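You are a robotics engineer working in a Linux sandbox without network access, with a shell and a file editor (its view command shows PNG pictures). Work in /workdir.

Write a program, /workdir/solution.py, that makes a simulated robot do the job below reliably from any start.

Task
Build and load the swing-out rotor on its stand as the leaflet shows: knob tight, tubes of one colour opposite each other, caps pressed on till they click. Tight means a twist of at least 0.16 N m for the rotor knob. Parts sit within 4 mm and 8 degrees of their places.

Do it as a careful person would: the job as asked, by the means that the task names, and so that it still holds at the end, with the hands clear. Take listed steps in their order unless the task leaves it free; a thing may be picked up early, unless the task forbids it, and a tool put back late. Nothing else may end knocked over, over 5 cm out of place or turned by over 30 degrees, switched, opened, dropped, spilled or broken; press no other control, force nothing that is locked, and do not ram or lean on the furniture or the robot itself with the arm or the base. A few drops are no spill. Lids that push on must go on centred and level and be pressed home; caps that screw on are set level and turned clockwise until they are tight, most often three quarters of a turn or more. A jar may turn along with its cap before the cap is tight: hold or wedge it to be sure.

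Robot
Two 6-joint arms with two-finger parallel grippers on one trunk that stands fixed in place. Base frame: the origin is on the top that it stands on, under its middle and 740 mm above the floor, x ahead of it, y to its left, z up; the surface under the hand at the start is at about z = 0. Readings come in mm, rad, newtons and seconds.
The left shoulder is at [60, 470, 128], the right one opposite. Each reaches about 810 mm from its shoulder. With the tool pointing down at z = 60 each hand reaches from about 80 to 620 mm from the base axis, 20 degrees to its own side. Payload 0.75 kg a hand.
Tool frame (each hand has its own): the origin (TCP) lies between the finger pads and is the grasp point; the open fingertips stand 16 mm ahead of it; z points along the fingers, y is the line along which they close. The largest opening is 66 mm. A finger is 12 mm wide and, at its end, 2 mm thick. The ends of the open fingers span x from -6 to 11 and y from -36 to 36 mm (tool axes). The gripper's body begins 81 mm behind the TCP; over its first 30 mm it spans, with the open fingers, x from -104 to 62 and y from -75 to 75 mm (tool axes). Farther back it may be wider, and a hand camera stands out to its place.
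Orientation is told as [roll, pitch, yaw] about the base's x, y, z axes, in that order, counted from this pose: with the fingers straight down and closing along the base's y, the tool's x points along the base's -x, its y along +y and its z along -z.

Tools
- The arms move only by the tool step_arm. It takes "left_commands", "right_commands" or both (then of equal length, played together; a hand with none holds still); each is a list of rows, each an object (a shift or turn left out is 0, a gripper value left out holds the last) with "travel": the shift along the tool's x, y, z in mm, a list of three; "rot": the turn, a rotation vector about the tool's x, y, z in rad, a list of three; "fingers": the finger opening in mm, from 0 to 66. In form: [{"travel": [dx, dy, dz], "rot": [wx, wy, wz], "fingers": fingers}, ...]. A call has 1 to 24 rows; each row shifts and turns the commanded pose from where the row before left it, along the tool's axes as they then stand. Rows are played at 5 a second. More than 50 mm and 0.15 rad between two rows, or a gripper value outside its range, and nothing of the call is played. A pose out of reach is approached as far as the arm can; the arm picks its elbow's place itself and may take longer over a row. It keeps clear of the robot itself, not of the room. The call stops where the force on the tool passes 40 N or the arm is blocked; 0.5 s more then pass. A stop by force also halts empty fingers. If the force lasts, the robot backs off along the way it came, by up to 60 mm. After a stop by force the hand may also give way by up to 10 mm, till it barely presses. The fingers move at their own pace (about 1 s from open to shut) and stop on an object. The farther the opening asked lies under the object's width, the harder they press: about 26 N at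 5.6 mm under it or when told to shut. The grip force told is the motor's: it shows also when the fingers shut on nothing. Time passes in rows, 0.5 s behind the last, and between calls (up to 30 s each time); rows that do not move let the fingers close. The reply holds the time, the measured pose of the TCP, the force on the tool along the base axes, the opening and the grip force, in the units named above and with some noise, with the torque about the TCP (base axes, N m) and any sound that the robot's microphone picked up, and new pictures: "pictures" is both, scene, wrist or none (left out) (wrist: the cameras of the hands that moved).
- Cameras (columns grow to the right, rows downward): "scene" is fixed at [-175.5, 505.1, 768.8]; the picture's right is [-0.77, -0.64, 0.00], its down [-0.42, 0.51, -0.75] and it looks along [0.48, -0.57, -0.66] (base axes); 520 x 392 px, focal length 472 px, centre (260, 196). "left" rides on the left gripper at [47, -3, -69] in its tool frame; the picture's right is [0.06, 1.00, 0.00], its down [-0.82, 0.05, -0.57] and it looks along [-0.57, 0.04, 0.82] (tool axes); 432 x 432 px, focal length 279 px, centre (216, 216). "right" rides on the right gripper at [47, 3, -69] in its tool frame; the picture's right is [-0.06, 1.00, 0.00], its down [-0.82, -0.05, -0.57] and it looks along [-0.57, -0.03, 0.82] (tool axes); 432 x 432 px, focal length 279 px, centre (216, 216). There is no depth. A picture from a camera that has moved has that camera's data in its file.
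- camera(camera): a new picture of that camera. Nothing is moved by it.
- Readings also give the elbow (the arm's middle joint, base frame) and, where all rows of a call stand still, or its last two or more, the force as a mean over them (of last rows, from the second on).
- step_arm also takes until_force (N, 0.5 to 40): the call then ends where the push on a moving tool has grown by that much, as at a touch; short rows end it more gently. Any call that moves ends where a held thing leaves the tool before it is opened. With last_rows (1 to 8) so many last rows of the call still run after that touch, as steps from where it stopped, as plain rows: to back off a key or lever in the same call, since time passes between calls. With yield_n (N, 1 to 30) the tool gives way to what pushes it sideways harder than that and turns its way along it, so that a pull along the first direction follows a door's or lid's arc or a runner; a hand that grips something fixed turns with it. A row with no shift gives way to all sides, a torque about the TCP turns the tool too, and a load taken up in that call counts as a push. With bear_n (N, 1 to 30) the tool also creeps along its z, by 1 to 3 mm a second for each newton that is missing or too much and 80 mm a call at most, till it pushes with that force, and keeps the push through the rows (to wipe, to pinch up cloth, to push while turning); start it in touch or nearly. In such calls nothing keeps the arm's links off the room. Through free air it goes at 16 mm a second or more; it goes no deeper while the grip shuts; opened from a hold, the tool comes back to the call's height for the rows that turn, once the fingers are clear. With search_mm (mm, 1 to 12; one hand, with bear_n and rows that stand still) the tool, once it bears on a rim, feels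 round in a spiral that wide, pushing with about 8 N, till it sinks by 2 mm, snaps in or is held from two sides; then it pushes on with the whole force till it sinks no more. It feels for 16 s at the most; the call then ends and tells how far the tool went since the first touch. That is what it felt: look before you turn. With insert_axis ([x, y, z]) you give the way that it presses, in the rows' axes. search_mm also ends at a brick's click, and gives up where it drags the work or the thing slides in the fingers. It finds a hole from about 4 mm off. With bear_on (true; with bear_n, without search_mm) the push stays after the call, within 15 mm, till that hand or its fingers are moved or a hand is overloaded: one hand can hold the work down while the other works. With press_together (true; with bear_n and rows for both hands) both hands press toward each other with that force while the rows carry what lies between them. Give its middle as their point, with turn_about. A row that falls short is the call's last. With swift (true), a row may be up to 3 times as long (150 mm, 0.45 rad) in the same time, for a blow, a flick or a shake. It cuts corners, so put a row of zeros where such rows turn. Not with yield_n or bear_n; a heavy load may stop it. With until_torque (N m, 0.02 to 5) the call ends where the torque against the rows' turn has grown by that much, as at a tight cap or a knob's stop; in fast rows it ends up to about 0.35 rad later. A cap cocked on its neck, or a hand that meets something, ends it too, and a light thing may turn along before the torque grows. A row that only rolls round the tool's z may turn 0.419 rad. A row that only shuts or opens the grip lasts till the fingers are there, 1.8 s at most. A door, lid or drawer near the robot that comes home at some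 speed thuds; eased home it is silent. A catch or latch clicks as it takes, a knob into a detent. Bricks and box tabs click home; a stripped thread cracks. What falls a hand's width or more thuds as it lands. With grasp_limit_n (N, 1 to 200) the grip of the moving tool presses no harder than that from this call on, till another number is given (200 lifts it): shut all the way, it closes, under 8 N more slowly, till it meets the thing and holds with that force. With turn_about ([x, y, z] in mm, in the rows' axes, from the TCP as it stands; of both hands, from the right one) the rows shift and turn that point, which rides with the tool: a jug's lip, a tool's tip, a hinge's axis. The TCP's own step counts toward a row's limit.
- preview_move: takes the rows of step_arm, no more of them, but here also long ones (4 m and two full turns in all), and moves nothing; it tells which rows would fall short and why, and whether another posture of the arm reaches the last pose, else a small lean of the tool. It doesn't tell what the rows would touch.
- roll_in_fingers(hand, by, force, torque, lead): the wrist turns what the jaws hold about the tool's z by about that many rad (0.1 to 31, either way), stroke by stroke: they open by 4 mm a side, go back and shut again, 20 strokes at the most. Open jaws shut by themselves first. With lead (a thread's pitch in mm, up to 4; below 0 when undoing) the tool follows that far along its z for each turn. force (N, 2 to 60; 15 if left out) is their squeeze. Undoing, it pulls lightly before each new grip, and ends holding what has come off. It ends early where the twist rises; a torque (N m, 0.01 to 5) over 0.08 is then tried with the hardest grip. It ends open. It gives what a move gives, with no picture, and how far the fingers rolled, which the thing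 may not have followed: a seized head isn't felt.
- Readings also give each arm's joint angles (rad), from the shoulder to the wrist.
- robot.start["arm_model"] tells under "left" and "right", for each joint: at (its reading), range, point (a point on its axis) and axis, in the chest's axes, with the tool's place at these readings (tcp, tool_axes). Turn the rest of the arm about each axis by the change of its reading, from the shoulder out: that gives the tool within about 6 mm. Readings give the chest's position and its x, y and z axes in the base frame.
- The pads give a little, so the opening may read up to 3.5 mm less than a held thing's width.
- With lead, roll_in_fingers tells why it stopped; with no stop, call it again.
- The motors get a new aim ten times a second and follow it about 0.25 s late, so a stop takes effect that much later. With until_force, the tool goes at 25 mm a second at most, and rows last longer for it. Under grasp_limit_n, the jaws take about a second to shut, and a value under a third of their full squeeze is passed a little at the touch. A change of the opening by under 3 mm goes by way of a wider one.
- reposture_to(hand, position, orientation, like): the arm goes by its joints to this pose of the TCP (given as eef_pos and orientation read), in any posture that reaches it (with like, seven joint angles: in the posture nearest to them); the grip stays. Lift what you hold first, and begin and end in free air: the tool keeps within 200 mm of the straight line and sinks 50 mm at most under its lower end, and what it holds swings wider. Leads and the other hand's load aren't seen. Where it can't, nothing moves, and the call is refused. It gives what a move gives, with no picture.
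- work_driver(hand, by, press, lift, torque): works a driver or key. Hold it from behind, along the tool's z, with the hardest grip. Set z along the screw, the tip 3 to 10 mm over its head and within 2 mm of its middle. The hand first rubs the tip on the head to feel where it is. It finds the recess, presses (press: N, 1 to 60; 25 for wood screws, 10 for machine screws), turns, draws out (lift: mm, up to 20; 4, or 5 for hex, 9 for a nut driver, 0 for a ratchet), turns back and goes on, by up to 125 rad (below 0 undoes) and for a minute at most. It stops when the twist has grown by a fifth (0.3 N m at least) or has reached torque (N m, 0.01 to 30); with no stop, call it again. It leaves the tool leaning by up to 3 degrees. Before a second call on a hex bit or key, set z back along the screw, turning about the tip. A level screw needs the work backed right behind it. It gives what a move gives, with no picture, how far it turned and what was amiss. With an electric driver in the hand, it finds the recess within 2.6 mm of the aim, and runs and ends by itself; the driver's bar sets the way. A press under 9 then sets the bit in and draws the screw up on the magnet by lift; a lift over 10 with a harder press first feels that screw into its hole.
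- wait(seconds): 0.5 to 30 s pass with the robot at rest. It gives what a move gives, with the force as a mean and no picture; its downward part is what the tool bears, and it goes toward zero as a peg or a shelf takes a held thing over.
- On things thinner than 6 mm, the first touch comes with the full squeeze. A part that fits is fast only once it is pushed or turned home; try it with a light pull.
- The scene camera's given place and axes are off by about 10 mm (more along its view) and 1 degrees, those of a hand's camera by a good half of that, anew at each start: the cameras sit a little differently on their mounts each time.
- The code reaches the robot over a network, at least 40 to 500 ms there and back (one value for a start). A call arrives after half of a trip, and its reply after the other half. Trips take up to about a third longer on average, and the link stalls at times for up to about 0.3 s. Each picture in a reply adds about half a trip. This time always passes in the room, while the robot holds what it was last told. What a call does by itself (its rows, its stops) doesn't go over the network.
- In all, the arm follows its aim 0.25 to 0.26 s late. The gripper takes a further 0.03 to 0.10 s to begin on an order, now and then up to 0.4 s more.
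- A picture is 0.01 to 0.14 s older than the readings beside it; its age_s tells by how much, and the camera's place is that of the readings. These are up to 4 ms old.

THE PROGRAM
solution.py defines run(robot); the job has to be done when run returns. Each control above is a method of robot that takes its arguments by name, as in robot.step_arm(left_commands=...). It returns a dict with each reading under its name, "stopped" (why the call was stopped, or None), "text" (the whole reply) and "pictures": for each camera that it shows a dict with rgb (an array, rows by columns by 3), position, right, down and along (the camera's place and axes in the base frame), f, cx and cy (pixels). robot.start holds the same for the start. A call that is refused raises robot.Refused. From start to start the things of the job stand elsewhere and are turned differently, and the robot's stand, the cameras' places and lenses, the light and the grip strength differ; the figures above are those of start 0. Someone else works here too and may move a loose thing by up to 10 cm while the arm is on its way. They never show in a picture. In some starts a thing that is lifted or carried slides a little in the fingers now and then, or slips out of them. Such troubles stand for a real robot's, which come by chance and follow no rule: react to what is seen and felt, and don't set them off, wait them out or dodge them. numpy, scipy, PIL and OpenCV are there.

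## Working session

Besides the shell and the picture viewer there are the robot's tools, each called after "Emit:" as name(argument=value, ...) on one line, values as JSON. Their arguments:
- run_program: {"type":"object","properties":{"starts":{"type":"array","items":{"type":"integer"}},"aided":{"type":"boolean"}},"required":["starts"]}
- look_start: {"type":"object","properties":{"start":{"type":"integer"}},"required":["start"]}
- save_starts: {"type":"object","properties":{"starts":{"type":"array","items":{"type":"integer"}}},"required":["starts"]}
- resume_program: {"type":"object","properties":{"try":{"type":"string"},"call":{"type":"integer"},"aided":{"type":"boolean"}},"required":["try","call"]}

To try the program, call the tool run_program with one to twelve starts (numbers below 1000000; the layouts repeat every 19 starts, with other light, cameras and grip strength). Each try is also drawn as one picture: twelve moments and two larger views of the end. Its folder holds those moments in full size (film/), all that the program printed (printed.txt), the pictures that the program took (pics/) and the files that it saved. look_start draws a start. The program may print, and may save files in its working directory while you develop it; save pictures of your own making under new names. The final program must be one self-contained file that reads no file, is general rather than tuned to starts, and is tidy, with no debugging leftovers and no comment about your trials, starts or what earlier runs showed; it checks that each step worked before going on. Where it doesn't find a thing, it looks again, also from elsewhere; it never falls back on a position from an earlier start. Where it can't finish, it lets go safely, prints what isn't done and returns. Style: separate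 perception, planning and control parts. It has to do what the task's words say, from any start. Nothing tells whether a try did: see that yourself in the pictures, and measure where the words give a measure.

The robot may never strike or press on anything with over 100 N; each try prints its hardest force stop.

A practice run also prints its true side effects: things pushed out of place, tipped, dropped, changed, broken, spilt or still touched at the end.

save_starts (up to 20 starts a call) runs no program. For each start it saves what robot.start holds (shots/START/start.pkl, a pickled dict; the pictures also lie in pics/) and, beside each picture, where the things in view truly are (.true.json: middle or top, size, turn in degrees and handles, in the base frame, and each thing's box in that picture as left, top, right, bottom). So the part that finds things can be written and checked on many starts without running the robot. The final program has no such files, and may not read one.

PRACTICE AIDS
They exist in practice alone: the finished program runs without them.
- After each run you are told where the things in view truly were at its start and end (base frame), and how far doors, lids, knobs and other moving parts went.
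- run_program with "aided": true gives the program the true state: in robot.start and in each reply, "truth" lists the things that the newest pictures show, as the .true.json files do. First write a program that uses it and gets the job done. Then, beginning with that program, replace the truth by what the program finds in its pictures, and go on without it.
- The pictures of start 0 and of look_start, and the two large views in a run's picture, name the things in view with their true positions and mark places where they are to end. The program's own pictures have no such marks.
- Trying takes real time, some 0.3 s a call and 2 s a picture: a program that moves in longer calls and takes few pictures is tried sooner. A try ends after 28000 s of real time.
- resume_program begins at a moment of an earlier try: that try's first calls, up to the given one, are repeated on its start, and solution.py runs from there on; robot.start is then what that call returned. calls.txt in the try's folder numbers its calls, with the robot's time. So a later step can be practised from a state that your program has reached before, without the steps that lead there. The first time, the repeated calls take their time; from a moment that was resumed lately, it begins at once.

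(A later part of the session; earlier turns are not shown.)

```bash
cd /workdir && cat src/25_body.py src/50_planning.py
```

```text
# ======================================================================================
# Geometry: the robot's body
# ======================================================================================

WIDE_OPEN = 66.0
PINCH_POINT = np.array([2.5, 0, 8])  # the middle of the finger pads in tool axes

# Balls (x, y, z, radius) that cover the links, with room to spare everywhere but at the fingers.
FINGER_BALLS = np.array([(1, 1, 14, 2), (6, 1, 14, 2), (-0.5, 3, 7, 3.5), (6.5, 3, 7, 3.5), (-2, 4.5, -1, 5.5), (7, 4.5, -1, 5.5),
                         (-5, 7, -12, 8), (9, 7, -12, 8), (-9, 9, -25, 11), (11, 9, -25, 11),
                         (-15, 12, -41, 14), (15, 12, -41, 14), (-17, 13, -60, 17), (17, 13, -60, 17)])
HAND_BALLS = np.array([(x, y, -87, 23) for x in (-17, 12) for y in (-62, -31, 0, 31, 62)]
                      + [(-95, 0, -112, 38), (-55, 0, -115, 35), (50, 0, -82, 22), (0, 0, -120, 40),
                         (0, 0, -155, 46), (0, 0, -200, 42)])
FOREARM_BALLS = np.array([(x, 0, 0, 40) for x in range(45, 300, 45)])
UPPER_ARM_BALLS = np.array([(0, 0, z, 38) for z in (160, 200, 240)]
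                           + [(x, y, z, r) for x, z, r in ((10, 285, 30), (60, 300, 34)) for y in (-30, 30)])
ARM_BASES = shift(60, np.array([-470, 470]))
TRUNK = Shape("trunk", 1, 600, 900,
              [Drum(52, 0, 45), Drum(34, 0, 95), Drum(22, 0, 900, shift(3, 0, 70) @ turn("y", -17 * DEG))]
              + [solid for base in ARM_BASES for solid in (Drum(102, 0, 22, base), Block((-260, -100, 0), (0, 100, 22), base),
                                                           Drum(68, 0, 160, base), Block((-260, -60, 0), (0, 60, 80), base))],
              [], "dark", [])
# The room that the robot's own controller keeps free round the bases of its arms.
BERTH = Shape("berth", 1, 600, 102, [Drum(radius, 0, height, base) for base in ARM_BASES
                                     for radius, height in ((117, 85), (104, 102))], [], "dark", [])


@dataclass
class Balls:
    centres: np.ndarray
    radii: np.ndarray

    def hides(self, points, eye):
        along = points - eye
        share = np.clip((self.centres - eye) @ along.T / np.sum(along**2, axis=1), 0, 1)
        return np.any(norm(eye + share[..., None] * along - self.centres[:, None]) < self.radii[:, None], axis=0)

    def distance(self, points):
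        return np.min(cdist(points, self.centres) - self.radii, axis=1)


def arm_balls(chain, joints, opening):
    """The balls of an arm in one posture, or in each of a stack of postures."""
    upper, fore, tool = chain.frames(joints)
    finger = FINGER_BALLS + [0, opening / 2, 0, 0]
    links = [(tool, finger), (tool, finger * [1, -1, 1, 1]), (tool, HAND_BALLS), (fore, FOREARM_BALLS), (upper, UPPER_ARM_BALLS)]
    return Balls(np.concatenate([apply(frame, balls[:, :3]) for frame, balls in links], axis=-2),
                 np.concatenate([balls[:, 3] for _, balls in links]))


def skin(shape):
    """Points all over the outside of a part."""
    return np.vstack([shape.outline(np.array(eye))[::5, :3] for eye in ((400, 0, -200), (-200, 350, 200), (-200, -350, 0))])


# ======================================================================================
# Planning
# ======================================================================================

@dataclass
class Handling:
    """How a kind of part is gripped and mounted."""

    width: float  # between the fingers
    pinches: tuple  # heights on the part at which it may be pinched, the best first
    entry: float  # how far above its place it begins to slide in
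    hover: float  # how far above its place it is clear of everything
    most_tilt: float = 60 * DEG
    release: float = 0.0  # how far above its place the fingers must let go of it
    shortfall: float = 5.0  # how much higher than that it may stick and still slide home


HANDLING = {
    ROTOR: Handling(38, (24,), 35, 76, 50 * DEG, shortfall=10),
    COLLAR: Handling(32, (10.5,), 20, 40, 40 * DEG),
    KNOB: Handling(37.5, (19,), 8, 28, 0, release=3),
    BUCKET: Handling(38, (80, 85), 75, 95),
    ADAPTER: Handling(29.6, (89,), 87, 107, release=9),
    CAP: Handling(41.6, (38,), 10, 65, 40 * DEG),
    **{shape: Handling(21, (114,), 94, 114, 70 * DEG, release=2) for shape in TUBES},
}
HEADINGS = np.arange(24) * 15 * DEG
STANDOFF = 60.0
SPREAD_TO_TAKE = 16.0  # how much wider than a part the fingers open to come round it
SPREAD_TO_LEAVE = 11.0
HEADROOM = 130.0  # over this height a hand passes above anything that stands on the table
JOINT_LEVERS = np.array([420, 420, 320, 130, 200, 90])
BEST_SIGHT = 22 * DEG  # from the fingers' line to the middle of the part of the picture that they leave free
WRIST_STROKE = 2.4  # how far the wrist rolls to either side when it turns the knob


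def lift_for(part):
    """How far a part must rise to be clear of where it rests."""
    if part.perched:
        return HANDLING[part.shape].hover if lean(part.pose) < 0.5 else 50.0
    return 66.0 if part.shape in TUBES else 30.0


def hover_over(place):
    """How far above a place a part is clear of everything."""
    return HANDLING[place.shape].hover if place.seat else lift_for(Part(place.shape, place.pose))


def grasps_for(shape, most_tilt, upending):
    """Tool poses in a part's axes, by kind of grasp and heading, and each kind's drawback."""
    handling = HANDLING[shape]
    pinch_point = PINCH_POINT * [shape is not KNOB, 1, 1]
    grasps, drawbacks = [], []
    for rank, height in enumerate(handling.pinches + (shape.height / 2,) * upending):
        for tilt in np.arange(-most_tilt, most_tilt + 0.01, 10 * DEG):
            grasps.append(shift(z=height) @ hand_attitude(HEADINGS, tilt) @ shift(*-pinch_point))
            drawbacks.append(rank + (tilt / (30 * DEG)) ** 2 + 0.3 * (tilt < -0.01))
    return np.array(grasps), np.array(drawbacks)


@dataclass
class Transfer:
    """A way to take a part to a place."""

    arm: "Arm"
    part: Part
    grasp: np.ndarray  # the tool's pose in the part's axes
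    place: Place
    cost: float

    @property
    def goal(self):
        return self.place.pose

    @property
    def hover(self):
        return hover_over(self.place)


class Planner:
    """Chooses grasps, viewpoints and paths that keep the arms clear of everything."""

    ROOMY = 30.0
    AWKWARD = 4.5  # the cost from which a transfer has little slack for a slip

    def __init__(self, scene, arms):
        self.scene, self.things, self.arms = scene, scene.things, arms
        self.mishaps = {arm: [] for arm in arms}  # tool poses that did not work out
        self.removed = []  # parts that were shifted on the table, once for each time
        self.chance = np.random.default_rng(0)

    def partner(self, arm):
        return next(other for other in self.arms if other is not arm)

    def gaps(self, points, radii, ignore=(), extra=()):
        """How far balls stay from the room, as far as it matters."""
        gaps = np.minimum(points[..., 2] - radii, self.ROOMY)
        radii = np.broadcast_to(radii, gaps.shape)
        for thing in self.things + [Part(BERTH, np.eye(4))]:
            if thing not in ignore:
                near = norm(points - thing.middle) - radii < thing.size + self.ROOMY
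                if near.any():
                    gaps[near] = np.minimum(gaps[near], thing.distance(points[near]) - radii[near])
        for balls in extra:
            gaps = np.minimum(gaps, balls.distance(points.reshape(-1, 3)).reshape(gaps.shape) - radii)
        return gaps

    def clearance(self, arm, postures, extra=()):
        """How far an arm, with what it holds, stays from the room in each posture."""
        balls = arm_balls(arm.model.chain, postures, arm.opening)
        gaps = self.gaps(balls.centres, balls.radii, [arm.load], extra).min(axis=1)
        if arm.load:
            points = apply(arm.model.chain.tool(postures) @ arm.hold, skin(arm.load.shape))
            gaps = np.minimum(gaps, self.gaps(points, 2.0, [arm.load], extra).min(axis=1))
        return gaps

    def pose_costs(self, arm, tools, opening, part, pose):
        """How awkward each tool pose is; infinite where it is out of reach or blocked."""
        postures = arm.model.chain.solve(tools)
        slack = Chain.slack(postures)
        costs = np.full(len(tools), np.inf)
        able = slack > 0.03
        balls = arm_balls(arm.model.chain, postures[able], opening)
        gaps = self.gaps(balls.centres, balls.radii, [part])
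        for solid in part.shape.solids[1:]:
            gaps = np.minimum(gaps, solid.distance(apply(inverse(pose), balls.centres)) - balls.radii)
        tight = np.maximum(np.min(gaps / (0.4 + 0.05 * balls.radii), axis=1), 1e-3)
        costs[able] = np.where(tight > 1, 1.5 / tight, np.inf) + 0.04 / slack[able] + 0.1 * postures[able, 3] ** 2
        for mishap in self.mishaps[arm]:
            apart = (tools - mishap)[:, :3] / [0.7, 0.7, 0.7, 80]
            costs += np.exp(-np.sum(apart**2, axis=(1, 2)))
        return costs

    def visit_costs(self, arm, part, pose, grasps, rise, spread=SPREAD_TO_TAKE):
        """How awkward it is to come to each grasp along the fingers and to leave it straight up."""
        tools = pose @ grasps.reshape(-1, 4, 4)
        width = HANDLING[part.shape].width
        costs = np.where(np.abs(tools[:, 2, 1]) < 0.15, 0, np.inf)
        for back, up, opening in ((0, rise, width), (0, 0, width + spread), (0, 0, width), (0, rise / 2, width),
                                  (STANDOFF / 2, 0, width + spread), (STANDOFF, 0, WIDE_OPEN)):
            able = np.isfinite(costs)
            costs[able] += self.pose_costs(arm, shift(z=up) @ tools[able] @ shift(z=-back), opening, part, pose) / 2
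        return costs.reshape(grasps.shape[:2])

    def leaving_costs(self, arm, part, place, grasps, spread=SPREAD_TO_TAKE):
        release = HANDLING[part.shape].release if place.seat else 0
        return self.visit_costs(arm, part, shift(z=release) @ place.pose, grasps, hover_over(place) - release, spread)

    def transfer(self, part, place):
        """The best way to take a part to a place, or None."""
        handling, seat = HANDLING[part.shape], place.seat
        upending = max(lean(part.pose), lean(place.pose)) > 0.5
        most_tilt = 140 * DEG if upending else 50 * DEG
        grasps, drawbacks = grasps_for(part.shape, handling.most_tilt if seat else most_tilt, upending and not seat)
        spins = np.arange(0, len(HEADINGS), round(part.shape.period / HEADINGS[1]) if seat and part.shape.period else 1)
        uphill = bearing(part.pose[2]) * (lean(part.pose) > 0.14)
        grasps, place = turn("z", uphill) @ grasps, place if seat else place.turned(-uphill)
        found = []
        for arm in self.arms:
            taking = self.visit_costs(arm, part, part.pose, grasps, lift_for(part)) + drawbacks[:, None]
            if np.isfinite(taking).any():
                leaving = self.leaving_costs(arm, part, place, grasps)
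                costs = np.array([taking + np.roll(leaving, -spin, axis=1) for spin in spins])
                spin, kind, heading = np.unravel_index(costs.argmin(), costs.shape)
                found.append(Transfer(arm, part, grasps[kind, heading], place.turned(HEADINGS[spins[spin]]), costs.min()))
        return min((way for way in found if np.isfinite(way.cost)), key=lambda way: way.cost, default=None)

    def adapted(self, way):
        """A transfer made to suit the way the part now sits in the fingers, or None."""
        arm, period = way.arm, way.part.shape.period if way.place.seat else 0
        spins = np.arange(0, 2 * math.pi - 0.01, period or HEADINGS[1])
        grasps = turn("z", spins) @ inverse(arm.hold)
        costs = self.leaving_costs(arm, way.part, way.place, grasps[None], SPREAD_TO_LEAVE - 2)[0] + np.abs(wrap(spins))
        if np.isfinite(costs).any():
            return replace(way, grasp=inverse(arm.hold), place=way.place.turned(spins[costs.argmin()]))
        return None

    def free_spots(self, part, radius):
        """A few roomy places of the floor that the arms reach well, facing away from the arm; the best first."""
        floor, axis = self.scene.floor, self.scene.stand.foot
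        room = np.min([thing.distance(floor + [0, 0, 8]) for thing in self.things if thing is not part], axis=0)
        room = np.minimum(room, norm(floor - axis) - ROTOR.radius - 10)
        shoulder = min((arm.model.chain.shoulder[:3, 3] for arm in self.arms), key=lambda point: norm(point - axis))
        reach = norm((floor - shoulder)[:, :2])
        costs = norm(floor - part.foot) / 200 + (80 / np.maximum(room, 1)) ** 3 + ((reach - 380) / 120) ** 4
        costs[room < radius + 22] = np.inf
        spots = []
        while len(spots) < 8 and np.isfinite(costs.min()):
            spots.append(floor[costs.argmin()])
            costs[norm(floor - spots[-1]) < 70] = np.inf
        return [shift(*spot) @ turn("z", bearing(spot - shoulder)) for spot in spots]

    def resting_places(self, part):
        """Places on the table where a part can be left, standing rather than lying."""
        shape = part.shape
        poses = [] if shape in TUBES else self.free_spots(part, shape.radius)
        if shape is not ROTOR:
            lying = shift(shape.height / 2, 0, shape.radius) @ turn("y", -math.pi / 2)
            poses += [spot @ lying for spot in self.free_spots(part, part.size)]
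        return [Place(shape, None, pose) for pose in poses]

    def removal(self, part, most=6):
        """A transfer that takes a part to a better place on the table; None if there is none, or after so many."""
        if self.removed.count(part) >= most:
            return None
        return next(filter(None, (self.transfer(part, place) for place in self.resting_places(part))), None)

    def obstructions(self, places):
        """The loose parts that take up the room needed at these places, the tallest first."""
        shape = places[0].shape
        if shape is ROTOR:
            room, margin = [Block((0, -40, 0), (91, 40, 200), self.scene.stand.pose @ quarter) for quarter in QUARTERS], 14
        else:
            room, margin = [Part(shape, place.pose) for place in places], 4
        parts = [part for part in self.scene.loose() if part.shape is not ROTOR
                 and min(space.distance(apply(part.pose, skin(part.shape))).min() for space in room) < margin]
        return sorted(parts, key=lambda part: -part.middle[2])

    def pairing(self, places):
        """Gives each loose part the place that makes the transfers easiest: (part, place, transfer or None)."""
        parts = self.scene.loose(*(place.shape for place in places))
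        ways = {(part, place): None if self.obstructions([place]) else self.transfer(part, place)
                for part in parts for place in places if part.shape is place.shape}
        plans = [list(zip(parts, order)) for order in itertools.permutations(places, len(parts))]
        plan = min((pairs for pairs in plans if all(pair in ways for pair in pairs)), default=[],
                   key=lambda pairs: sum(ways[pair].cost if ways[pair] else 30 for pair in pairs))
        return [(*pair, ways[pair]) for pair in plan]

    def relay(self, part, place, places, limit):
        """The first of two transfers by way of a stopover, both cheaper than the limit, or None."""
        if part.shape in TUBES:
            stops = [other.lent_to(part.shape) for other in places if other is not place]
        else:
            stops = self.resting_places(part)[:8] if part not in self.removed else []
        legs = [(self.transfer(part, stop), self.transfer(Part(part.shape, stop.pose), place)) for stop in stops]
        costs = [max(leg.cost if leg else np.inf for leg in both) for both in legs]
        return legs[np.argmin(costs)][0] if min(costs, default=np.inf) < limit else None

    def next_transfer(self, places):
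        """The transfer that best serves to fill these places."""
        plan = self.pairing(places)
        direct = {part: way for part, _, way in plan if way}
        clearing = (direct.get(part) or self.removal(part) for part in self.obstructions(places))
        relays = (self.relay(part, place, places, way.cost - 1.5 if way else np.inf)
                  for part, place, way in plan if way is None or way.cost > self.AWKWARD)
        farthest_first = sorted(direct.values(), key=lambda way: -norm(way.goal[:3, 3] - way.arm.model.chain.shoulder[:3, 3]))
        regrasps = self.regrasps([part for part, _, _ in plan])
        for way in filter(None, itertools.chain(clearing, relays, farthest_first, regrasps)):
            if way.place.seat is None:
                self.removed.append(way.part)
            return way
        raise NoWay(f"the {plan[0][0].shape.name} cannot be taken to its place" if plan else f"no {places[0].shape.name} was found")

    def regrasps(self, parts):
        """Removals that may open a way for these parts: their own first, then their neighbours'."""
        neighbours = [other for part in parts for other in sorted(self.scene.loose(), key=lambda other: norm(other.middle - part.middle))[1:4]
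                      if other.shape not in TUBES and norm(other.middle - part.middle) < 160]
        for group, most in ((parts, 2), (neighbours, 1), (neighbours, 2), (parts, 5)):
            for part in group:
                yield self.removal(part, most)

    def lookout(self, way):
        """A posture in which the other arm is clear of a transfer and sees its end, or None."""
        arm, shape, chain = way.arm, way.part.shape, way.arm.model.chain
        postures = [chain.solve(shift(z=up) @ pose @ way.grasp @ shift(z=-back)) for pose in (way.goal, way.part.pose)
                    for up, back in ((way.hover, 0), (0, 0), (0, STANDOFF), (way.hover + 40, 0))]
        postures += [arm.joints, *np.linspace(postures[3], postures[7], 5)[1:-1]]
        if shape is KNOB:
            postures += [np.r_[posture[:5], roll] for posture in postures[1:3] for roll in np.linspace(-3, 3, 12)]
        busy = [arm_balls(chain, posture, HANDLING[shape].width) for posture in postures]
        targets = way.goal[:3, 3] + line((0, 0, way.hover - 25), (0, 0, way.hover + 0.7 * shape.height), 8)[:, :3]
        busy.append(Balls(targets[[0, -1]], np.full(2, shape.radius + 10.0)))
        own_eye = (chain.tool(postures[0]) @ arm.model.mount)[:3, 3]
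        choices = self.viewpoints(self.partner(arm), targets, 220, 35 * DEG, busy, [way.part, self.scene.stand], [own_eye], busy[:1])
        return choices[0][1] if choices else None

    def blind_spot(self, unseen, visited):
        """The middle of the largest patch of unseen spots within reach; failing that, the stand's foot."""
        shoulders = [arm.model.chain.shoulder[:3, 3] for arm in self.arms]
        unseen = unseen[cdist(unseen, shoulders).min(axis=1) < 700]
        for point in visited:
            unseen = unseen[norm(unseen - point) > 130]
        if len(unseen) == 0:
            return self.scene.stand.foot + [0, 0, 20]
        return unseen[np.argmax(np.sum(cdist(unseen, unseen) < 110, axis=1))]

    def path(self, arm, goal):
        """Postures that lead an arm to the goal posture."""
        extra = [self.partner(arm).balls]
        start = arm.joints
        ends = np.array([start, goal])
        at_ends = self.clearance(arm, ends, extra)

        def length(*route):
            return norm(np.diff(route, axis=0) * JOINT_LEVERS).sum()

        def clear(here, there):
            postures = np.linspace(here, there, 3 + int(length(here, there) / 10))
            needed = np.min(at_ends - 1 + margin / 160 * cdist(postures * JOINT_LEVERS, ends * JOINT_LEVERS), axis=1)
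            return np.all(self.clearance(arm, postures, extra) >= np.minimum(needed, margin))

        above = [self.raised(arm, end) for end in ends]
        for margin, count in ((24, 100), (16, 150), (8, 250)):
            for route in ([start, *above, goal], [start, goal]):
                if all(map(clear, route, route[1:])):
                    return route[1:]
            from_start, to_goal = [], []
            for node in sorted(self.waypoints(arm, ends, count, margin, extra), key=lambda node: length(start, node, goal)):
                entered, left = clear(start, node), clear(node, goal)
                if entered and left:
                    return [node, goal]
                from_start += [node] * bool(entered)
                to_goal += [node] * bool(left)
            pairs = sorted(itertools.product(from_start, to_goal), key=lambda pair: length(start, *pair, goal))
            for index in np.unique(np.geomspace(1, len(pairs), 60).astype(int)) if pairs else ():
                if clear(*pairs[index - 1]):
                    return [*pairs[index - 1], goal]
        raise NoWay(f"there is no clear way for the {arm.side} arm")

    def raised(self, arm, joints):
        """The posture straight above this one that comes nearest to having headroom."""
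        chain = arm.model.chain
        tool = chain.tool(joints)
        lowest = apply(tool @ arm.hold, skin(arm.load.shape))[:, 2].min() if arm.load else tool[2, 3] - 20
        postures = chain.solve(shift(z=np.linspace(max(HEADROOM - lowest, 0), 0, 6)) @ tool)
        return next(iter(postures[Chain.slack(postures) > 0.03]), joints)

    def waypoints(self, arm, ends, count, margin, extra):
        """Clear postures above and beside the direct way between two postures."""
        shares = np.clip(self.chance.uniform(-0.3, 1.3, (count, 1)), 0, 1)
        aside = self.chance.normal(0, 1, (2, count)) * self.chance.uniform(0, 120, count)
        direct = ends[0] + shares * (ends[1] - ends[0])
        postures = arm.model.chain.solve(shift(*aside, self.chance.uniform(0, 200, count)) @ arm.model.chain.tool(direct))
        postures = np.clip(postures, Chain.LOWER + 0.05, Chain.UPPER - 0.05)
        return postures[self.clearance(arm, postures, extra) >= margin]

    def viewpoints(self, arm, targets, distance, elevation, busy=(), ignore=(), earlier=(), screens=()):
        """Postures from which an arm's camera sees points well, each with its cost, the best first."""
        middle = targets.mean(axis=0)
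        heading, steepness, away = (axis.ravel() for axis in np.meshgrid(
            HEADINGS, np.arange(15, 90, 10) * DEG, distance * np.array([0.85, 1, 1.2, 1.45, 1.8])))
        sight = turn("y", -BEST_SIGHT)[:3, 2]
        tools = (shift(*middle) @ hand_attitude(heading, math.pi / 2 - steepness - BEST_SIGHT)
                 @ shift(*(-arm.model.mount[:3, 3] - away[:, None] * sight).T))
        postures = arm.model.chain.solve(tools)
        eyes = (tools @ arm.model.mount)[:, :3, 3]
        costs = 4 * np.abs(np.log(away / distance)) + ((steepness - elevation) / (25 * DEG)) ** 2 + 0.3 * postures[:, 3] ** 2
        costs += norm((postures - arm.joints) * JOINT_LEVERS) / 1000
        for eye in earlier:
            costs += 6 * np.exp(-(norm(unit(eyes - middle) - unit(eye - middle)) / 0.5) ** 2)
        able = np.flatnonzero((Chain.slack(postures) > 0.08) & (tools[:, 2, 3] > HEADROOM) & (tools[:, 0, 3] > 0))
        able = able[self.clearance(arm, postures[able], busy) > 22]
        screens = [thing for thing in self.things if thing.shape.opaque and thing not in ignore] + list(screens)
        able = able[np.argsort(costs[able])[:40]]
        for index in able:
            costs[index] += 8 * np.mean(np.any([screen.hides(targets, eyes[index]) for screen in screens], axis=0))
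        return [(costs[index], postures[index]) for index in able[np.argsort(costs[able])]]
```

```bash
cd /workdir && cat src/60_control.py src/70_job.py
```

```text
# ======================================================================================
# Control
# ======================================================================================

class LagModel:
    """Learns how far each joint comes to rest from its command, through weight and friction."""

    def __init__(self):
        # For each joint: sag per load, friction, friction per load, and a slowly wandering rest.
        self.terms = np.zeros((6, 4))
        self.terms[1:3, 0] = 0.002, 0.004
        self.terms[:, 1] = -0.004, -0.005, -0.007, -0.001, -0.002, -0.005
        self.doubt = np.tile(np.diag([0.002, 0.002, 0.001, 0.002]) ** 2, (6, 1, 1))

    @staticmethod
    def _causes(chain, joints, way):
        upper, fore, tool = chain.frames(joints)
        wrist = apply(fore, [300, 0, 0])
        masses = [(8.2, apply(upper, [40, 0, 205])), (5.2, apply(fore, [140, 0, 0])),
                  (6.9, apply(tool, [-12, 0, -108]))]
        load = np.zeros(6)
        for joint, pivot, borne in ((1, upper[:3, 3], masses), (2, fore[:3, 3], masses[1:]), (4, wrist, masses[2:])):
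            load[joint] = sum(weight * np.cross(UP, at - pivot) @ upper[:3, 1] for weight, at in borne) / 1000
        return np.column_stack([load, way, way * np.abs(load), np.ones(6)])

    def lag(self, chain, joints, way):
        return (self._causes(chain, joints, way) * self.terms).sum(axis=1)

    def learn(self, chain, joints, way, lag, travel):
        self.doubt[:, 3, 3] += 0.001**2 + 0.003**2 * min(norm(travel), 1.0)
        for joint, causes in enumerate(self._causes(chain, joints, way)):
            if abs(way[joint]) > 0.99:
                gain = self.doubt[joint] @ causes / (causes @ self.doubt[joint] @ causes + 0.002**2)
                self.terms[joint] += gain * np.clip(lag[joint] - causes @ self.terms[joint], -0.03, 0.03)
                self.doubt[joint] -= np.outer(gain, causes @ self.doubt[joint])

    def load_changed(self):
        self.doubt[[1, 2, 4], 3, 3] += 0.006**2


class Arm:
    """Moves one arm in terms of joint angles and true poses."""

    ROWS_PER_CALL = 24
    STILL = {"travel": [0.0, 0.0, 0.0]}
    SOFTNESS = np.array([12, 5.5, 4, 12, 8, 20]) * 1e-6  # of the joints, in rad for each N mm

    def __init__(self, robot, side):
        self.robot, self.side = robot, side
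        self.model = ArmModel(robot.start, side)
        self.told = self.model.readings.chain
        self.lags = LagModel()
        self.way = np.zeros(6)  # which way each joint moved last
        self.load = None  # the part in the fingers
        self.hold = np.eye(4)  # its pose in tool axes
        self.heard_click = False
        self._read(robot.start)
        self.command = self.joints.copy()  # the motors' aim
        self.relabel = np.zeros(6)  # how far from that aim the robot counts its rows since a stop
        self.command_known = False

    @property
    def tool(self):
        return self.model.chain.tool(self.joints)

    @property
    def balls(self):
        return arm_balls(self.model.chain, self.joints, self.opening)

    def _read(self, reply):
        self.reply = reply
        self.joints = self.model.readings.joints(reply)
        self.opening = reply[self.side + "_gripper_width"]
        self.twist = reply[self.side + "_torque"][2]
        self.heard_click |= any(sound in str(reply.get("heard")) for sound in ("click", "snap"))
        if self.load:
            self.load.pose = self.tool @ self.hold

    def _step(self, rows, **options):
        lag = self.joints - self.command
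        self._read(self.robot.step_arm(**{self.side + "_commands": rows}, **options))
        self.command_known &= not self.reply["stopped"] and "out of reach" not in self.reply["text"]
        if self.reply["stopped"]:
            self.command, self.relabel = self.joints - lag, lag
        if self.load and not self.grips(self.load.shape):
            name, self.load = self.load.shape.name, None
            raise Trouble(f"the {name} slipped out of the fingers")
        if self.reply["stopped"] and "torque grew" not in self.reply["text"]:
            raise Trouble(f"the {self.side} arm was stopped: {self.reply['stopped']}")

    def grips(self, shape):
        return -7 < self.opening - HANDLING[shape].width < 3

    def take_hold_of_command(self):
        """Gives the arm, in free air, an absolute command from which relative rows can be counted."""
        if not self.command_known:
            command = self._command_for(self.joints)
            try:
                self._read(self.robot.reposture_to(**self.model.readings.posture_request(command)))
            except self.robot.Refused:
                return
            self.command, self.relabel, self.command_known = command, np.zeros(6), True

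    def _command_for(self, joints):
        return np.clip(joints - self.lags.lag(self.told, joints, self.way), Chain.LOWER - 0.03, Chain.UPPER + 0.03)

    def send(self, commands, **options):
        """Plays joint commands as they are, one row each; tells whether all were played."""
        for first in range(0, len(commands), self.ROWS_PER_CALL):
            batch = np.array(commands[first:first + self.ROWS_PER_CALL])
            tools = self.told.tool(np.vstack([self.command, batch]) + self.relabel)
            steps = [difference(inverse(a) @ b, np.eye(4)) for a, b in zip(tools, tools[1:])]
            try:
                self._step([{"travel": step[:3].tolist(), "rot": step[3:].tolist()} for step in steps], **options)
            finally:
                if not self.reply["stopped"]:
                    self.command = batch[-1]
            if self.reply["stopped"]:
                return False
        return True

    def follow(self, postures, pace=40.0, free=True):
        """Goes through postures at up to pace mm a row; in free air it learns its lag."""
        start = self.joints
        corners = np.vstack([start, postures])
        fine = np.vstack([start] + [np.linspace(a, b, 21)[1:] for a, b in zip(corners, corners[1:])])
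        tools = self.told.tool(fine)
        spin = Rotation.from_matrix(tools[1:, :3, :3] @ tools[:-1, :3, :3].transpose(0, 2, 1)).magnitude()
        effort = np.maximum(norm(np.diff(tools[:, :3, 3], axis=0)), 330 * spin)
        progress = np.r_[0, np.cumsum(effort + 1e-6)]
        strides = [0.3 * pace]
        while sum(strides) < progress[-1]:
            strides.insert(len(strides) // 2, min(0.3 + 0.35 * (len(strides) // 2), 1) * pace)
        stops = np.cumsum(strides) * progress[-1] / sum(strides)
        commands, last = [self.command], start
        for joints in np.column_stack([np.interp(stops, progress, column) for column in fine.T]):
            self.way = np.clip(self.way + (joints - last) / 0.0012, -1, 1)
            command, last = self._command_for(joints), joints
            step = difference(self.told.tool(command), self.told.tool(commands[-1]))
            pieces = math.ceil(max(norm(step[:3]) / 48, norm(step[3:]) / 0.144, 1e-9))
            commands += list(np.linspace(commands[-1], command, pieces + 1)[1:])
        self.send(commands[1:])
        if free and self.command_known:
            self.lags.learn(self.told, self.joints, self.way, self.joints - self.command, self.joints - start)

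    def glide(self, tool, pace=20.0, free=True):
        """Moves the tool along a straight line."""
        start = self.tool
        step = difference(tool, start)
        shares = np.linspace(0, 1, 2 + int(norm(step[:3]) / 6))[1:]
        postures = self.model.chain.solve(np.array([nudge(start, share * step) for share in shares]))
        if Chain.slack(postures).min() < -0.03:
            raise NoWay(f"a pose is out of the {self.side} arm's reach")
        self.follow(postures, pace, free)

    def roll(self, angle, stride=0.4, **options):
        """Rolls the hand about its fingers' line; tells whether it got all the way."""
        self.way[5] = np.sign(angle)
        goal = self.command + [0, 0, 0, 0, 0, angle]
        return self.send(np.linspace(self.command, goal, math.ceil(abs(angle) / stride) + 1)[1:], **options)

    def bear_down(self, force):
        """Winds the soft joints up until the tool presses straight down with about this force."""
        torques = self.told.jacobian(self.joints)[2] * -force
        self.way = np.where(np.abs(torques) > 200, np.sign(torques), self.way)
        self.send(np.linspace(self.command, self._command_for(self.joints) + self.SOFTNESS * torques, 4)[[1, 2, 3, 3, 3]])

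    def grip(self, opening):
        self._step([{"fingers": float(min(opening, WIDE_OPEN))}, self.STILL])

    def look(self):
        self._step([self.STILL], pictures="wrist")
        return View(self.model, self.reply)


# ======================================================================================
# The job
# ======================================================================================

class Job:
    """Works through the leaflet, one part at a time, and looks again whenever a step goes wrong."""

    MOST_STEPS = 70
    MOST_TROUBLES = 16
    MOST_SKEW = 1.4 * DEG

    def __init__(self, robot):
        self.robot = robot
        self.arms = [Arm(robot, side) for side in SIDES]
        self.scene = Scene([arm.model for arm in self.arms])
        self.planner = Planner(self.scene, self.arms)
        self.hands = Hands(self.scene, self.planner)
        self.regripped = []  # mounted parts that were gripped again, once for each time
        self.askew = []

    def take_stock(self):
        """Finds all parts, if need be by looking into the corners that the survey leaves out."""
        scene = self.scene
        views = self.hands.survey()
        if scene.stand is None:
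            scene.learn(views)
        else:
            scene.update(views)
        if scene.missing() and scene.mounted(ROTOR):
            views += self.hands.look_at_assembly()
            scene.update(views)
        visited = []
        while scene.missing() and len(visited) < 6:
            note('missing', [s.name for s in scene.missing()])  #dbg
            corner = self.planner.blind_spot(scene.unseen_floor(views), visited)
            visited.append(corner)
            views += self.hands.look_at(corner[None], 3, 290, 60 * DEG)
            scene.update(views)
        note('STOCK', [(p.shape.name, *p.middle.round().astype(int).tolist(), round(lean(p.pose) / DEG)) for p in scene.loose()])  #dbg

    def next_transfer(self):
        """What to do next, or None when nothing is left."""
        scene = self.scene
        for way in filter(None, map(self.second_grip, scene.unfastened())):
            return way
        if scene.open_places():
            return self.planner.next_transfer(scene.open_places())
        self.askew = scene.askew(self.hands.look_at_assembly())
        note('SKEW', scene.rotor_skew() / DEG)  #dbg
        if abs(scene.rotor_skew()) > self.MOST_SKEW:
            return min(filter(None, map(self.second_grip, scene.mounted(CAP)[:2])), key=lambda way: way.cost, default=None)
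        return None

    def second_grip(self, part):
        """A way to grip a mounted part again, or None if that has been tried enough."""
        return self.planner.transfer(part, self.scene.place_of(part)) if self.regripped.count(part) < 3 else None

    def work(self):
        troubles, stock_known = 0, False
        for _ in range(self.MOST_STEPS):
            way = None
            try:
                if not stock_known:
                    self.hands.stand_clear()
                    self.take_stock()
                    stock_known = True
                way = self.next_transfer()
                if way is None:
                    return
                if way.part.seat:
                    self.regripped.append(way.part)
                self.hands.carry_out(way)
            except (Trouble, self.robot.Refused) as trouble:
                print("Trouble:", trouble)
                stock_known, troubles = False, troubles + 1
                if way:
                    self.planner.mishaps[way.arm] += [way.part.pose @ way.grasp, way.goal @ way.grasp]
                if troubles > self.MOST_TROUBLES:
                    return

    def undone(self):
        """What is left to do, in words."""
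        counts = [(shape.number - len(self.scene.mounted(shape)), shape) for shapes, _, _ in LEAFLET_STEPS for shape in shapes]
        return ([f"{count} x {shape.name} not in place" for count, shape in counts if count]
                + [f"{part.shape.name} not fastened" for part in self.scene.unfastened()]
                + [f"{part.shape.name} does not sit right" for part in self.askew])


def run(robot):
    job = Job(robot)
    try:
        job.work()
    finally:
        with suppress(Trouble, robot.Refused):
            job.hands.stand_clear()
        print("Not done: " + "; ".join(job.undone()) if job.undone() else "The rotor is built and loaded.")
```

```bash
cd /workdir && cat src/65_skills.py
```

```text
# ======================================================================================
# Control: looking around and handling parts
# ======================================================================================

# Stations high above the table, as x, y, z and the hand's heading, tilt and roll in degrees.
SURVEY = {
    "left": [(330, 260, 270, 0, 0, -30), (370, 200, 240, 0, 0, -90), (330, 190, 270, -45, 5, -110), (380, 130, 260, 0, 0, -175),
             (270, 310, 280, 0, 0, -120), (200, 220, 270, 0, 0, -175), (220, 190, 280, 0, 0, -50), (200, 90, 270, 0, 0, 10),
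             (330, 70, 250, 0, 0, 50), (350, 60, 230, -55, 25, 50), (310, 80, 260, 0, -10, -20), (330, 60, 230, -70, 25, 0),
             (240, 30, 270, -70, 5, -40), (280, -60, 240, -65, 30, 100), (260, 100, 220, 0, 25, -30)],
    "right": [(370, -420, 270, 0, 0, 0), (380, -390, 240, 0, 0, -55), (350, -370, 270, 0, -14, -115), (470, -450, 260, 0, 0, -150),
              (390, -410, 230, 10, 15, 10),
              (380, -300, 280, 0, -3, 75), (380, -240, 270, 30, 8, 120), (300, -220, 280, 45, -8, 135), (200, -170, 270, 0, 0, 200),
              (360, -170, 240, 0, 0, 90), (330, -190, 270, 45, -12, 0), (350, -170, 220, 90, 22, -80), (330, -160, 270, 0, 0, -40),
              (280, -110, 270, 60, 0, -160), (190, -130, 280, 70, -8, -165), (90, -150, 270, 0, 0, -80), (220, -150, 270, 0, 0, 20),
              (260, -30, 230, 60, 25, -75), (280, -20, 260, 65, 15, 50), (340, -40, 230, 50, 20, -110)],
}
PARKING = {"left": (330, 330, 300, 0, 0, -25), "right": (370, -410, 300, 0, 0, 10)}


def station_pose(x, y, z, *angles):
    return shift(x, y, z) @ hand_attitude(*np.multiply(angles, DEG))


class Hands:
    """What the two arms can do together."""

    # Shifts (mm) and turns (degrees) that are tried in turn when a part does not slide in.
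    FUMBLES = [(0, 0, 0), (0, 0, 0), (1.2, 0, 1), (-1.2, 0, -1), (0, 1.2, -1), (0, -1.2, 1),
               (0, 0, 4), (0, 0, -4), (1.7, 1.7, 0), (-1.7, -1.7, 0), (1.7, -1.7, 0), (-1.7, 1.7, 0)]
    TIGHT = 0.3  # N m beyond the wrist's friction; well over the twist that the knob needs

    def __init__(self, scene, planner):
        self.scene, self.planner, self.arms = scene, planner, planner.arms

    @property
    def heard_click(self):
        """Whether a click was heard since the last grasp."""
        return any(arm.heard_click for arm in self.arms)

    # ---- moving and looking

    def travel(self, arm, joints, insist=True):
        if Chain.slack(joints) < -0.02:
            raise NoWay(f"a pose is out of the {arm.side} arm's reach")
        arm.take_hold_of_command()
        try:
            path = self.planner.path(arm, joints)
        except NoWay:
            if not insist:
                raise
            note('no way; parking the other arm')  #dbg
            self.park(self.planner.partner(arm), insist=False)
            path = self.planner.path(arm, joints)
        arm.follow(path, 30 if arm.load else 45)

    def travel_to(self, arm, tool, insist=True):
        self.travel(arm, arm.model.chain.solve(tool), insist)

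    def park(self, arm, insist=True):
        self.travel_to(arm, station_pose(*PARKING[arm.side]), insist)

    def look(self, arm):
        view = arm.look()
        view.screens = [self.planner.partner(arm).balls]
        return view

    def look_with_both(self):
        return [self.look(arm) for arm in self.arms]

    def survey(self):
        """Pictures of the whole table."""
        for arm in self.arms:
            self.park(arm)
        views = []
        for arm in self.arms:
            for station in SURVEY[arm.side]:
                with suppress(NoWay):
                    self.travel_to(arm, station_pose(*station))
                    views.append(self.look(arm))
            self.park(arm)
        return views

    def look_at(self, points, count, distance, elevation, ignore=()):
        """Pictures of some points from several sides."""
        views = []
        for _ in range(count):
            choices = [(cost, arm, joints) for arm in self.arms for cost, joints in self.planner.viewpoints(
                arm, points, distance, elevation, [self.planner.partner(arm).balls], ignore, [view.eye for view in views])[:1]]
            if choices:
                _, arm, joints = min(choices, key=lambda choice: choice[0])
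                with suppress(NoWay):
                    self.travel(arm, joints)
                    views.append(self.look(arm))
        return views

    def look_at_assembly(self):
        points = apply(self.scene.stand.pose, ring(70, 110, 8)[:, :3])
        return self.look_at(points, 4, 270, 40 * DEG, self.scene.mounted(STAND, *self.scene.KINDS))

    # ---- gripping and letting go

    def grasp(self, way):
        arm, part = way.arm, way.part
        note('TAKE', part.shape.name, part.middle, 'lean', round(lean(part.pose) / DEG), arm.side, 'tilt', round(math.acos(-way.grasp[2, 2]) / DEG), 'cost', way.cost, 'to', way.goal[:3, 3])  #dbg
        lookout = self.planner.lookout(way)
        if lookout is None:
            self.park(self.planner.partner(arm))
        else:
            self.travel(self.planner.partner(arm), lookout)
        self.travel_to(arm, part.pose @ way.grasp @ shift(z=-STANDOFF))
        views = self.look_with_both()
        fit = self.scene.fit_loose(part, [views[self.arms.index(arm)]])
        note(' refit', difference(fit.pose, part.pose) * U6, fit.support, fit.evidence); snap('take', views, part.shape, fit.pose, self.scene.things)  #dbg
        note(' others', [(p.shape.name, round(f.support, 2), f.evidence) for p in self.scene.loose() for f in [self.scene.fit_loose(p, views)] if f.support < .5 and f.evidence > 15])  #dbg
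        if fit.support < 0.45 or norm(Part(part.shape, fit.pose).middle - part.middle) > 8:
            raise Trouble(f"the {part.shape.name} is not where it was")
        for other in self.scene.vanished(views):
            raise Trouble(f"a {other.shape.name} has been moved")
        part.pose = fit.pose
        tool = part.pose @ way.grasp
        arm.grip(HANDLING[part.shape].width + SPREAD_TO_TAKE)
        arm.glide(tool @ shift(z=-22))
        arm.glide(tool, 10)
        note(' at grasp', difference(arm.tool, tool) * U6)  #dbg
        if norm(difference(arm.tool, tool)[:3]) > 7:
            raise Trouble(f"the fingers did not get round the {part.shape.name}")
        arm.grip(0)
        note(' closed', arm.opening, arm.reply[arm.side + '_finger_force'], difference(arm.tool, tool) * U6)  #dbg
        if not arm.grips(part.shape):
            raise Trouble(f"the fingers missed the {part.shape.name}")
        arm.load, arm.hold = part, inverse(arm.tool) @ part.pose
        arm.lags.load_changed()
        for listener in self.arms:
            listener.heard_click = False

    def lift(self, arm):
        part = arm.load
        along = part.pose[:3, 2] if lean(part.pose) < 0.2 else UP
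        arm.glide(shift(*lift_for(part) * along) @ arm.tool, 12)

    def let_go(self, arm):
        """Opens the fingers and draws them back."""
        arm.load = None
        arm.lags.load_changed()
        arm.grip(max(arm.opening, 20) + 1 + SPREAD_TO_LEAVE)
        for retreat in (arm.tool @ shift(z=-STANDOFF), shift(z=STANDOFF) @ arm.tool):
            with suppress(NoWay):
                arm.glide(retreat)
                break
        arm.grip(WIDE_OPEN)

    def observe_load(self, arm):
        """Measures how the part sits in the fingers."""
        part, views = arm.load, self.look_with_both()
        fit = self.scene.fit_held(part, arm.tool, views)
        note('  held', difference(inverse(arm.tool) @ fit.pose, arm.hold) * U6, round(fit.support, 2), fit.evidence, arm.opening); snap('held', views, part.shape, fit.pose, self.scene.things)  #dbg
        if fit.support > 0.35:
            part.pose, arm.hold = fit.pose, inverse(arm.tool) @ fit.pose
        return views

    # ---- putting parts in their places

    def carry_to(self, arm, pose, pace=10.0, free=True):
        """Moves the held part straight to a pose; returns how far off it ends."""
        arm.glide(pose @ inverse(arm.hold), pace, free)
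        note('  moved', round(pose[2, 3], 1), difference(arm.load.pose, pose) * U6, 'F', arm.reply[arm.side + '_force'])  #dbg
        return arm.load.foot - pose[:3, 3]

    def bring_over(self, way):
        """Carries the part over its place and measures both; returns the transfer as it must go on."""
        arm, seat = way.arm, way.place.seat
        if seat and way.part.shape is KNOB:
            wrist = arm.model.chain.solve(way.goal @ inverse(arm.hold))[5]
            way = replace(way, place=way.place.turned(wrist + WRIST_STROKE))
        self.travel_to(arm, shift(z=way.hover) @ way.goal @ inverse(arm.hold))
        views = self.observe_load(arm)
        if seat:
            self.scene.refit_mounted(seat, views)
        if norm(difference(inverse(arm.hold), way.grasp)[3:]) > 7 * DEG:
            name, way = way.part.shape.name, None if way.part.shape is KNOB and seat else self.planner.adapted(way)
            if way is None:
                raise NoWay(f"the {name} has turned too far in the fingers")
            self.travel_to(arm, shift(z=way.hover) @ way.goal @ inverse(arm.hold))
            self.observe_load(arm)
        return way

    def put_down(self, way):
        way = self.bring_over(way)
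        self.carry_to(way.arm, shift(z=way.hover - 14) @ way.goal)
        if not self.lower(way.arm, way.goal, [*np.arange(way.hover - 32, 8, -20), -1.5]):
            self.carry_to(way.arm, shift(z=way.hover) @ way.goal, free=False)
            raise NoWay(f"the {way.part.shape.name} cannot be set down there")
        self.let_go(way.arm)
        way.part.pose = way.goal
        fit = self.scene.fit_loose(way.part, self.look_with_both())
        note(' PUT', difference(fit.pose, way.goal) * U6, fit.support)  #dbg
        if fit.support < 0.45:
            raise Trouble(f"the {way.part.shape.name} did not stay where it was put")
        way.part.pose = fit.pose

    def lower(self, arm, goal, heights):
        """Lowers the held part to these heights over a goal; tells whether nothing stopped it."""
        return all(self.carry_to(arm, shift(z=height) @ goal, 8, free=False)[2] < 6.5 for height in heights)

    def slide_in(self, arm, goal):
        """Lowers the held part into its place; tells whether it went all the way."""
        handling = HANDLING[arm.load.shape]
        for _ in range(3):
            self.carry_to(arm, shift(z=handling.hover - 8) @ goal)
            if norm(self.carry_to(arm, shift(z=handling.entry + 4) @ goal, 8)[:2]) < 1.3:
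                break
            self.carry_to(arm, shift(z=handling.hover) @ goal)
        stages = {max(handling.entry - 11, handling.release), min(handling.entry, 16), handling.release}
        home = goal[2, 3] + handling.release
        if not self.lower(arm, goal, sorted(stages, reverse=True)):
            return arm.load.foot[2] < home + handling.shortfall
        self.observe_load(arm)
        if arm.load.foot[2] > home + 3.5:
            self.carry_to(arm, shift(z=handling.release - 3) @ goal, 8, free=False)
        return arm.load.foot[2] < home + handling.shortfall

    def insert(self, way):
        way = self.bring_over(way)
        for x, y, spin in self.FUMBLES:
            if self.slide_in(way.arm, shift(x, y) @ way.goal @ turn("z", spin * DEG)) or self.heard_click:
                return way
            note(' BLOCKED')  #dbg
            self.carry_to(way.arm, shift(z=way.hover) @ way.goal, free=False)
            way = self.bring_over(way)
        raise Trouble(f"the {way.part.shape.name} does not go into its place")

    def screw_down(self, arm):
        """Turns the gripped knob clockwise, stroke by stroke; tells whether it became tight."""
        friction = 0.12
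        for _ in range(10):
            if arm.roll(WRIST_STROKE - arm.joints[5], 0.15, until_torque=0.2):
                friction = min(arm.twist, friction + 0.04)
                note('stroke', arm.twist, arm.load.foot - self.scene.stand.foot)  #dbg
            else:
                for _ in range(12):
                    arm.roll(0.035)
                    note(' step', arm.twist, friction)  #dbg
                    if arm.twist > max(friction, 0.08) + self.TIGHT:
                        return True
            knob, arm.load = arm.load, None
            arm.grip(52)
            arm.roll(-WRIST_STROKE - arm.joints[5])
            arm.load, arm.hold = knob, inverse(arm.tool) @ knob.pose
            arm.grip(0)
        return False

    def press_home(self, arm):
        """Presses the gripped cap harder and harder; tells whether it clicked."""
        for force in (12, 17, 22):
            if not self.heard_click:
                arm.bear_down(force)
                note(' press', force, arm.load.foot - arm.load.seat.foot, arm.reply[arm.side + '_force'])  #dbg
        arm.bear_down(0)
        return self.heard_click

    def centre_rotor(self, arm):
        """Eases the rotor, by the gripped cap, into the middle of its play."""
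        stand, skew = self.scene.stand.pose, self.scene.rotor_skew()
        note(' skew', skew / DEG)  #dbg
        if abs(skew) > 0.8 * DEG:
            self.carry_to(arm, stand @ turn("z", -skew) @ inverse(stand) @ arm.load.pose, 2, free=False)

    def finish_mounting(self, way):
        """Fastens the gripped part if it needs that, lets go, and sees whether it sits right."""
        arm, part = way.arm, way.part
        part.seat = way.place.seat
        try:
            if part.shape is KNOB:
                part.fastened = self.screw_down(arm)
            if part.shape is CAP and (part.fastened or self.press_home(arm)):
                self.centre_rotor(arm)
        finally:
            self.let_go(arm)
            part.pose = way.goal
            part.fastened |= part.shape is CAP and self.heard_click

        def seen_in_place(views):
            return self.scene.settle_on(part, way.place, views, 0.45) and sits_right(part.pose, way.place)

        top = apply(way.goal, [[0, 0, part.shape.height]])
        seen = seen_in_place(self.look_with_both()) or seen_in_place(self.look_at(top, 3, 200, 45 * DEG, [part]))
        part.fastened &= part.seat is not None and part.foot[2] - way.goal[2, 3] < 2.5
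        if not (seen or part.fastened):
            part.seat = None
            raise Trouble(f"the {part.shape.name} does not sit right")

    def carry_out(self, way):
        """Takes a part to its place; if that fails with the part in hand, puts it back."""
        arm, origin = way.arm, Place(way.part.shape, None, way.part.pose)
        self.grasp(way)
        if way.part.seat is None:
            try:
                self.lift(arm)
                if way.place.seat is None:
                    return self.put_down(way)
                way = self.insert(way)
            except Trouble as trouble:  #dbg
                note('TROUBLE in hand' if arm.load else 'TROUBLE', trouble)  #dbg
                if not self.heard_click: arm.load and self.put_away(replace(way, place=origin)); raise  #dbg
            except Trouble:
                if not self.heard_click:
                    if arm.load:
                        self.put_away(replace(way, place=origin))
                    raise
        return self.finish_mounting(way)

    def put_away(self, way):
        """Leaves the held part at the place of this transfer, or else anywhere on the table."""
        with suppress(NoWay):
            way.arm.glide(shift(z=20) @ way.arm.tool)
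        for place in [way.place] + self.planner.resting_places(way.part):
            choice = self.planner.adapted(replace(way, place=place))
            with suppress(NoWay):
                if choice:
                    self.put_down(choice)
                    return
        while self.carry_to(way.arm, shift(z=-10) @ way.part.pose, free=False)[2] < 5:
            pass

    def stand_clear(self):
        """Frees both hands and parks them."""
        for arm in self.arms:
            if arm.opening < WIDE_OPEN - 3:
                self.let_go(arm)
        for arm in self.arms:
            self.park(arm)
```

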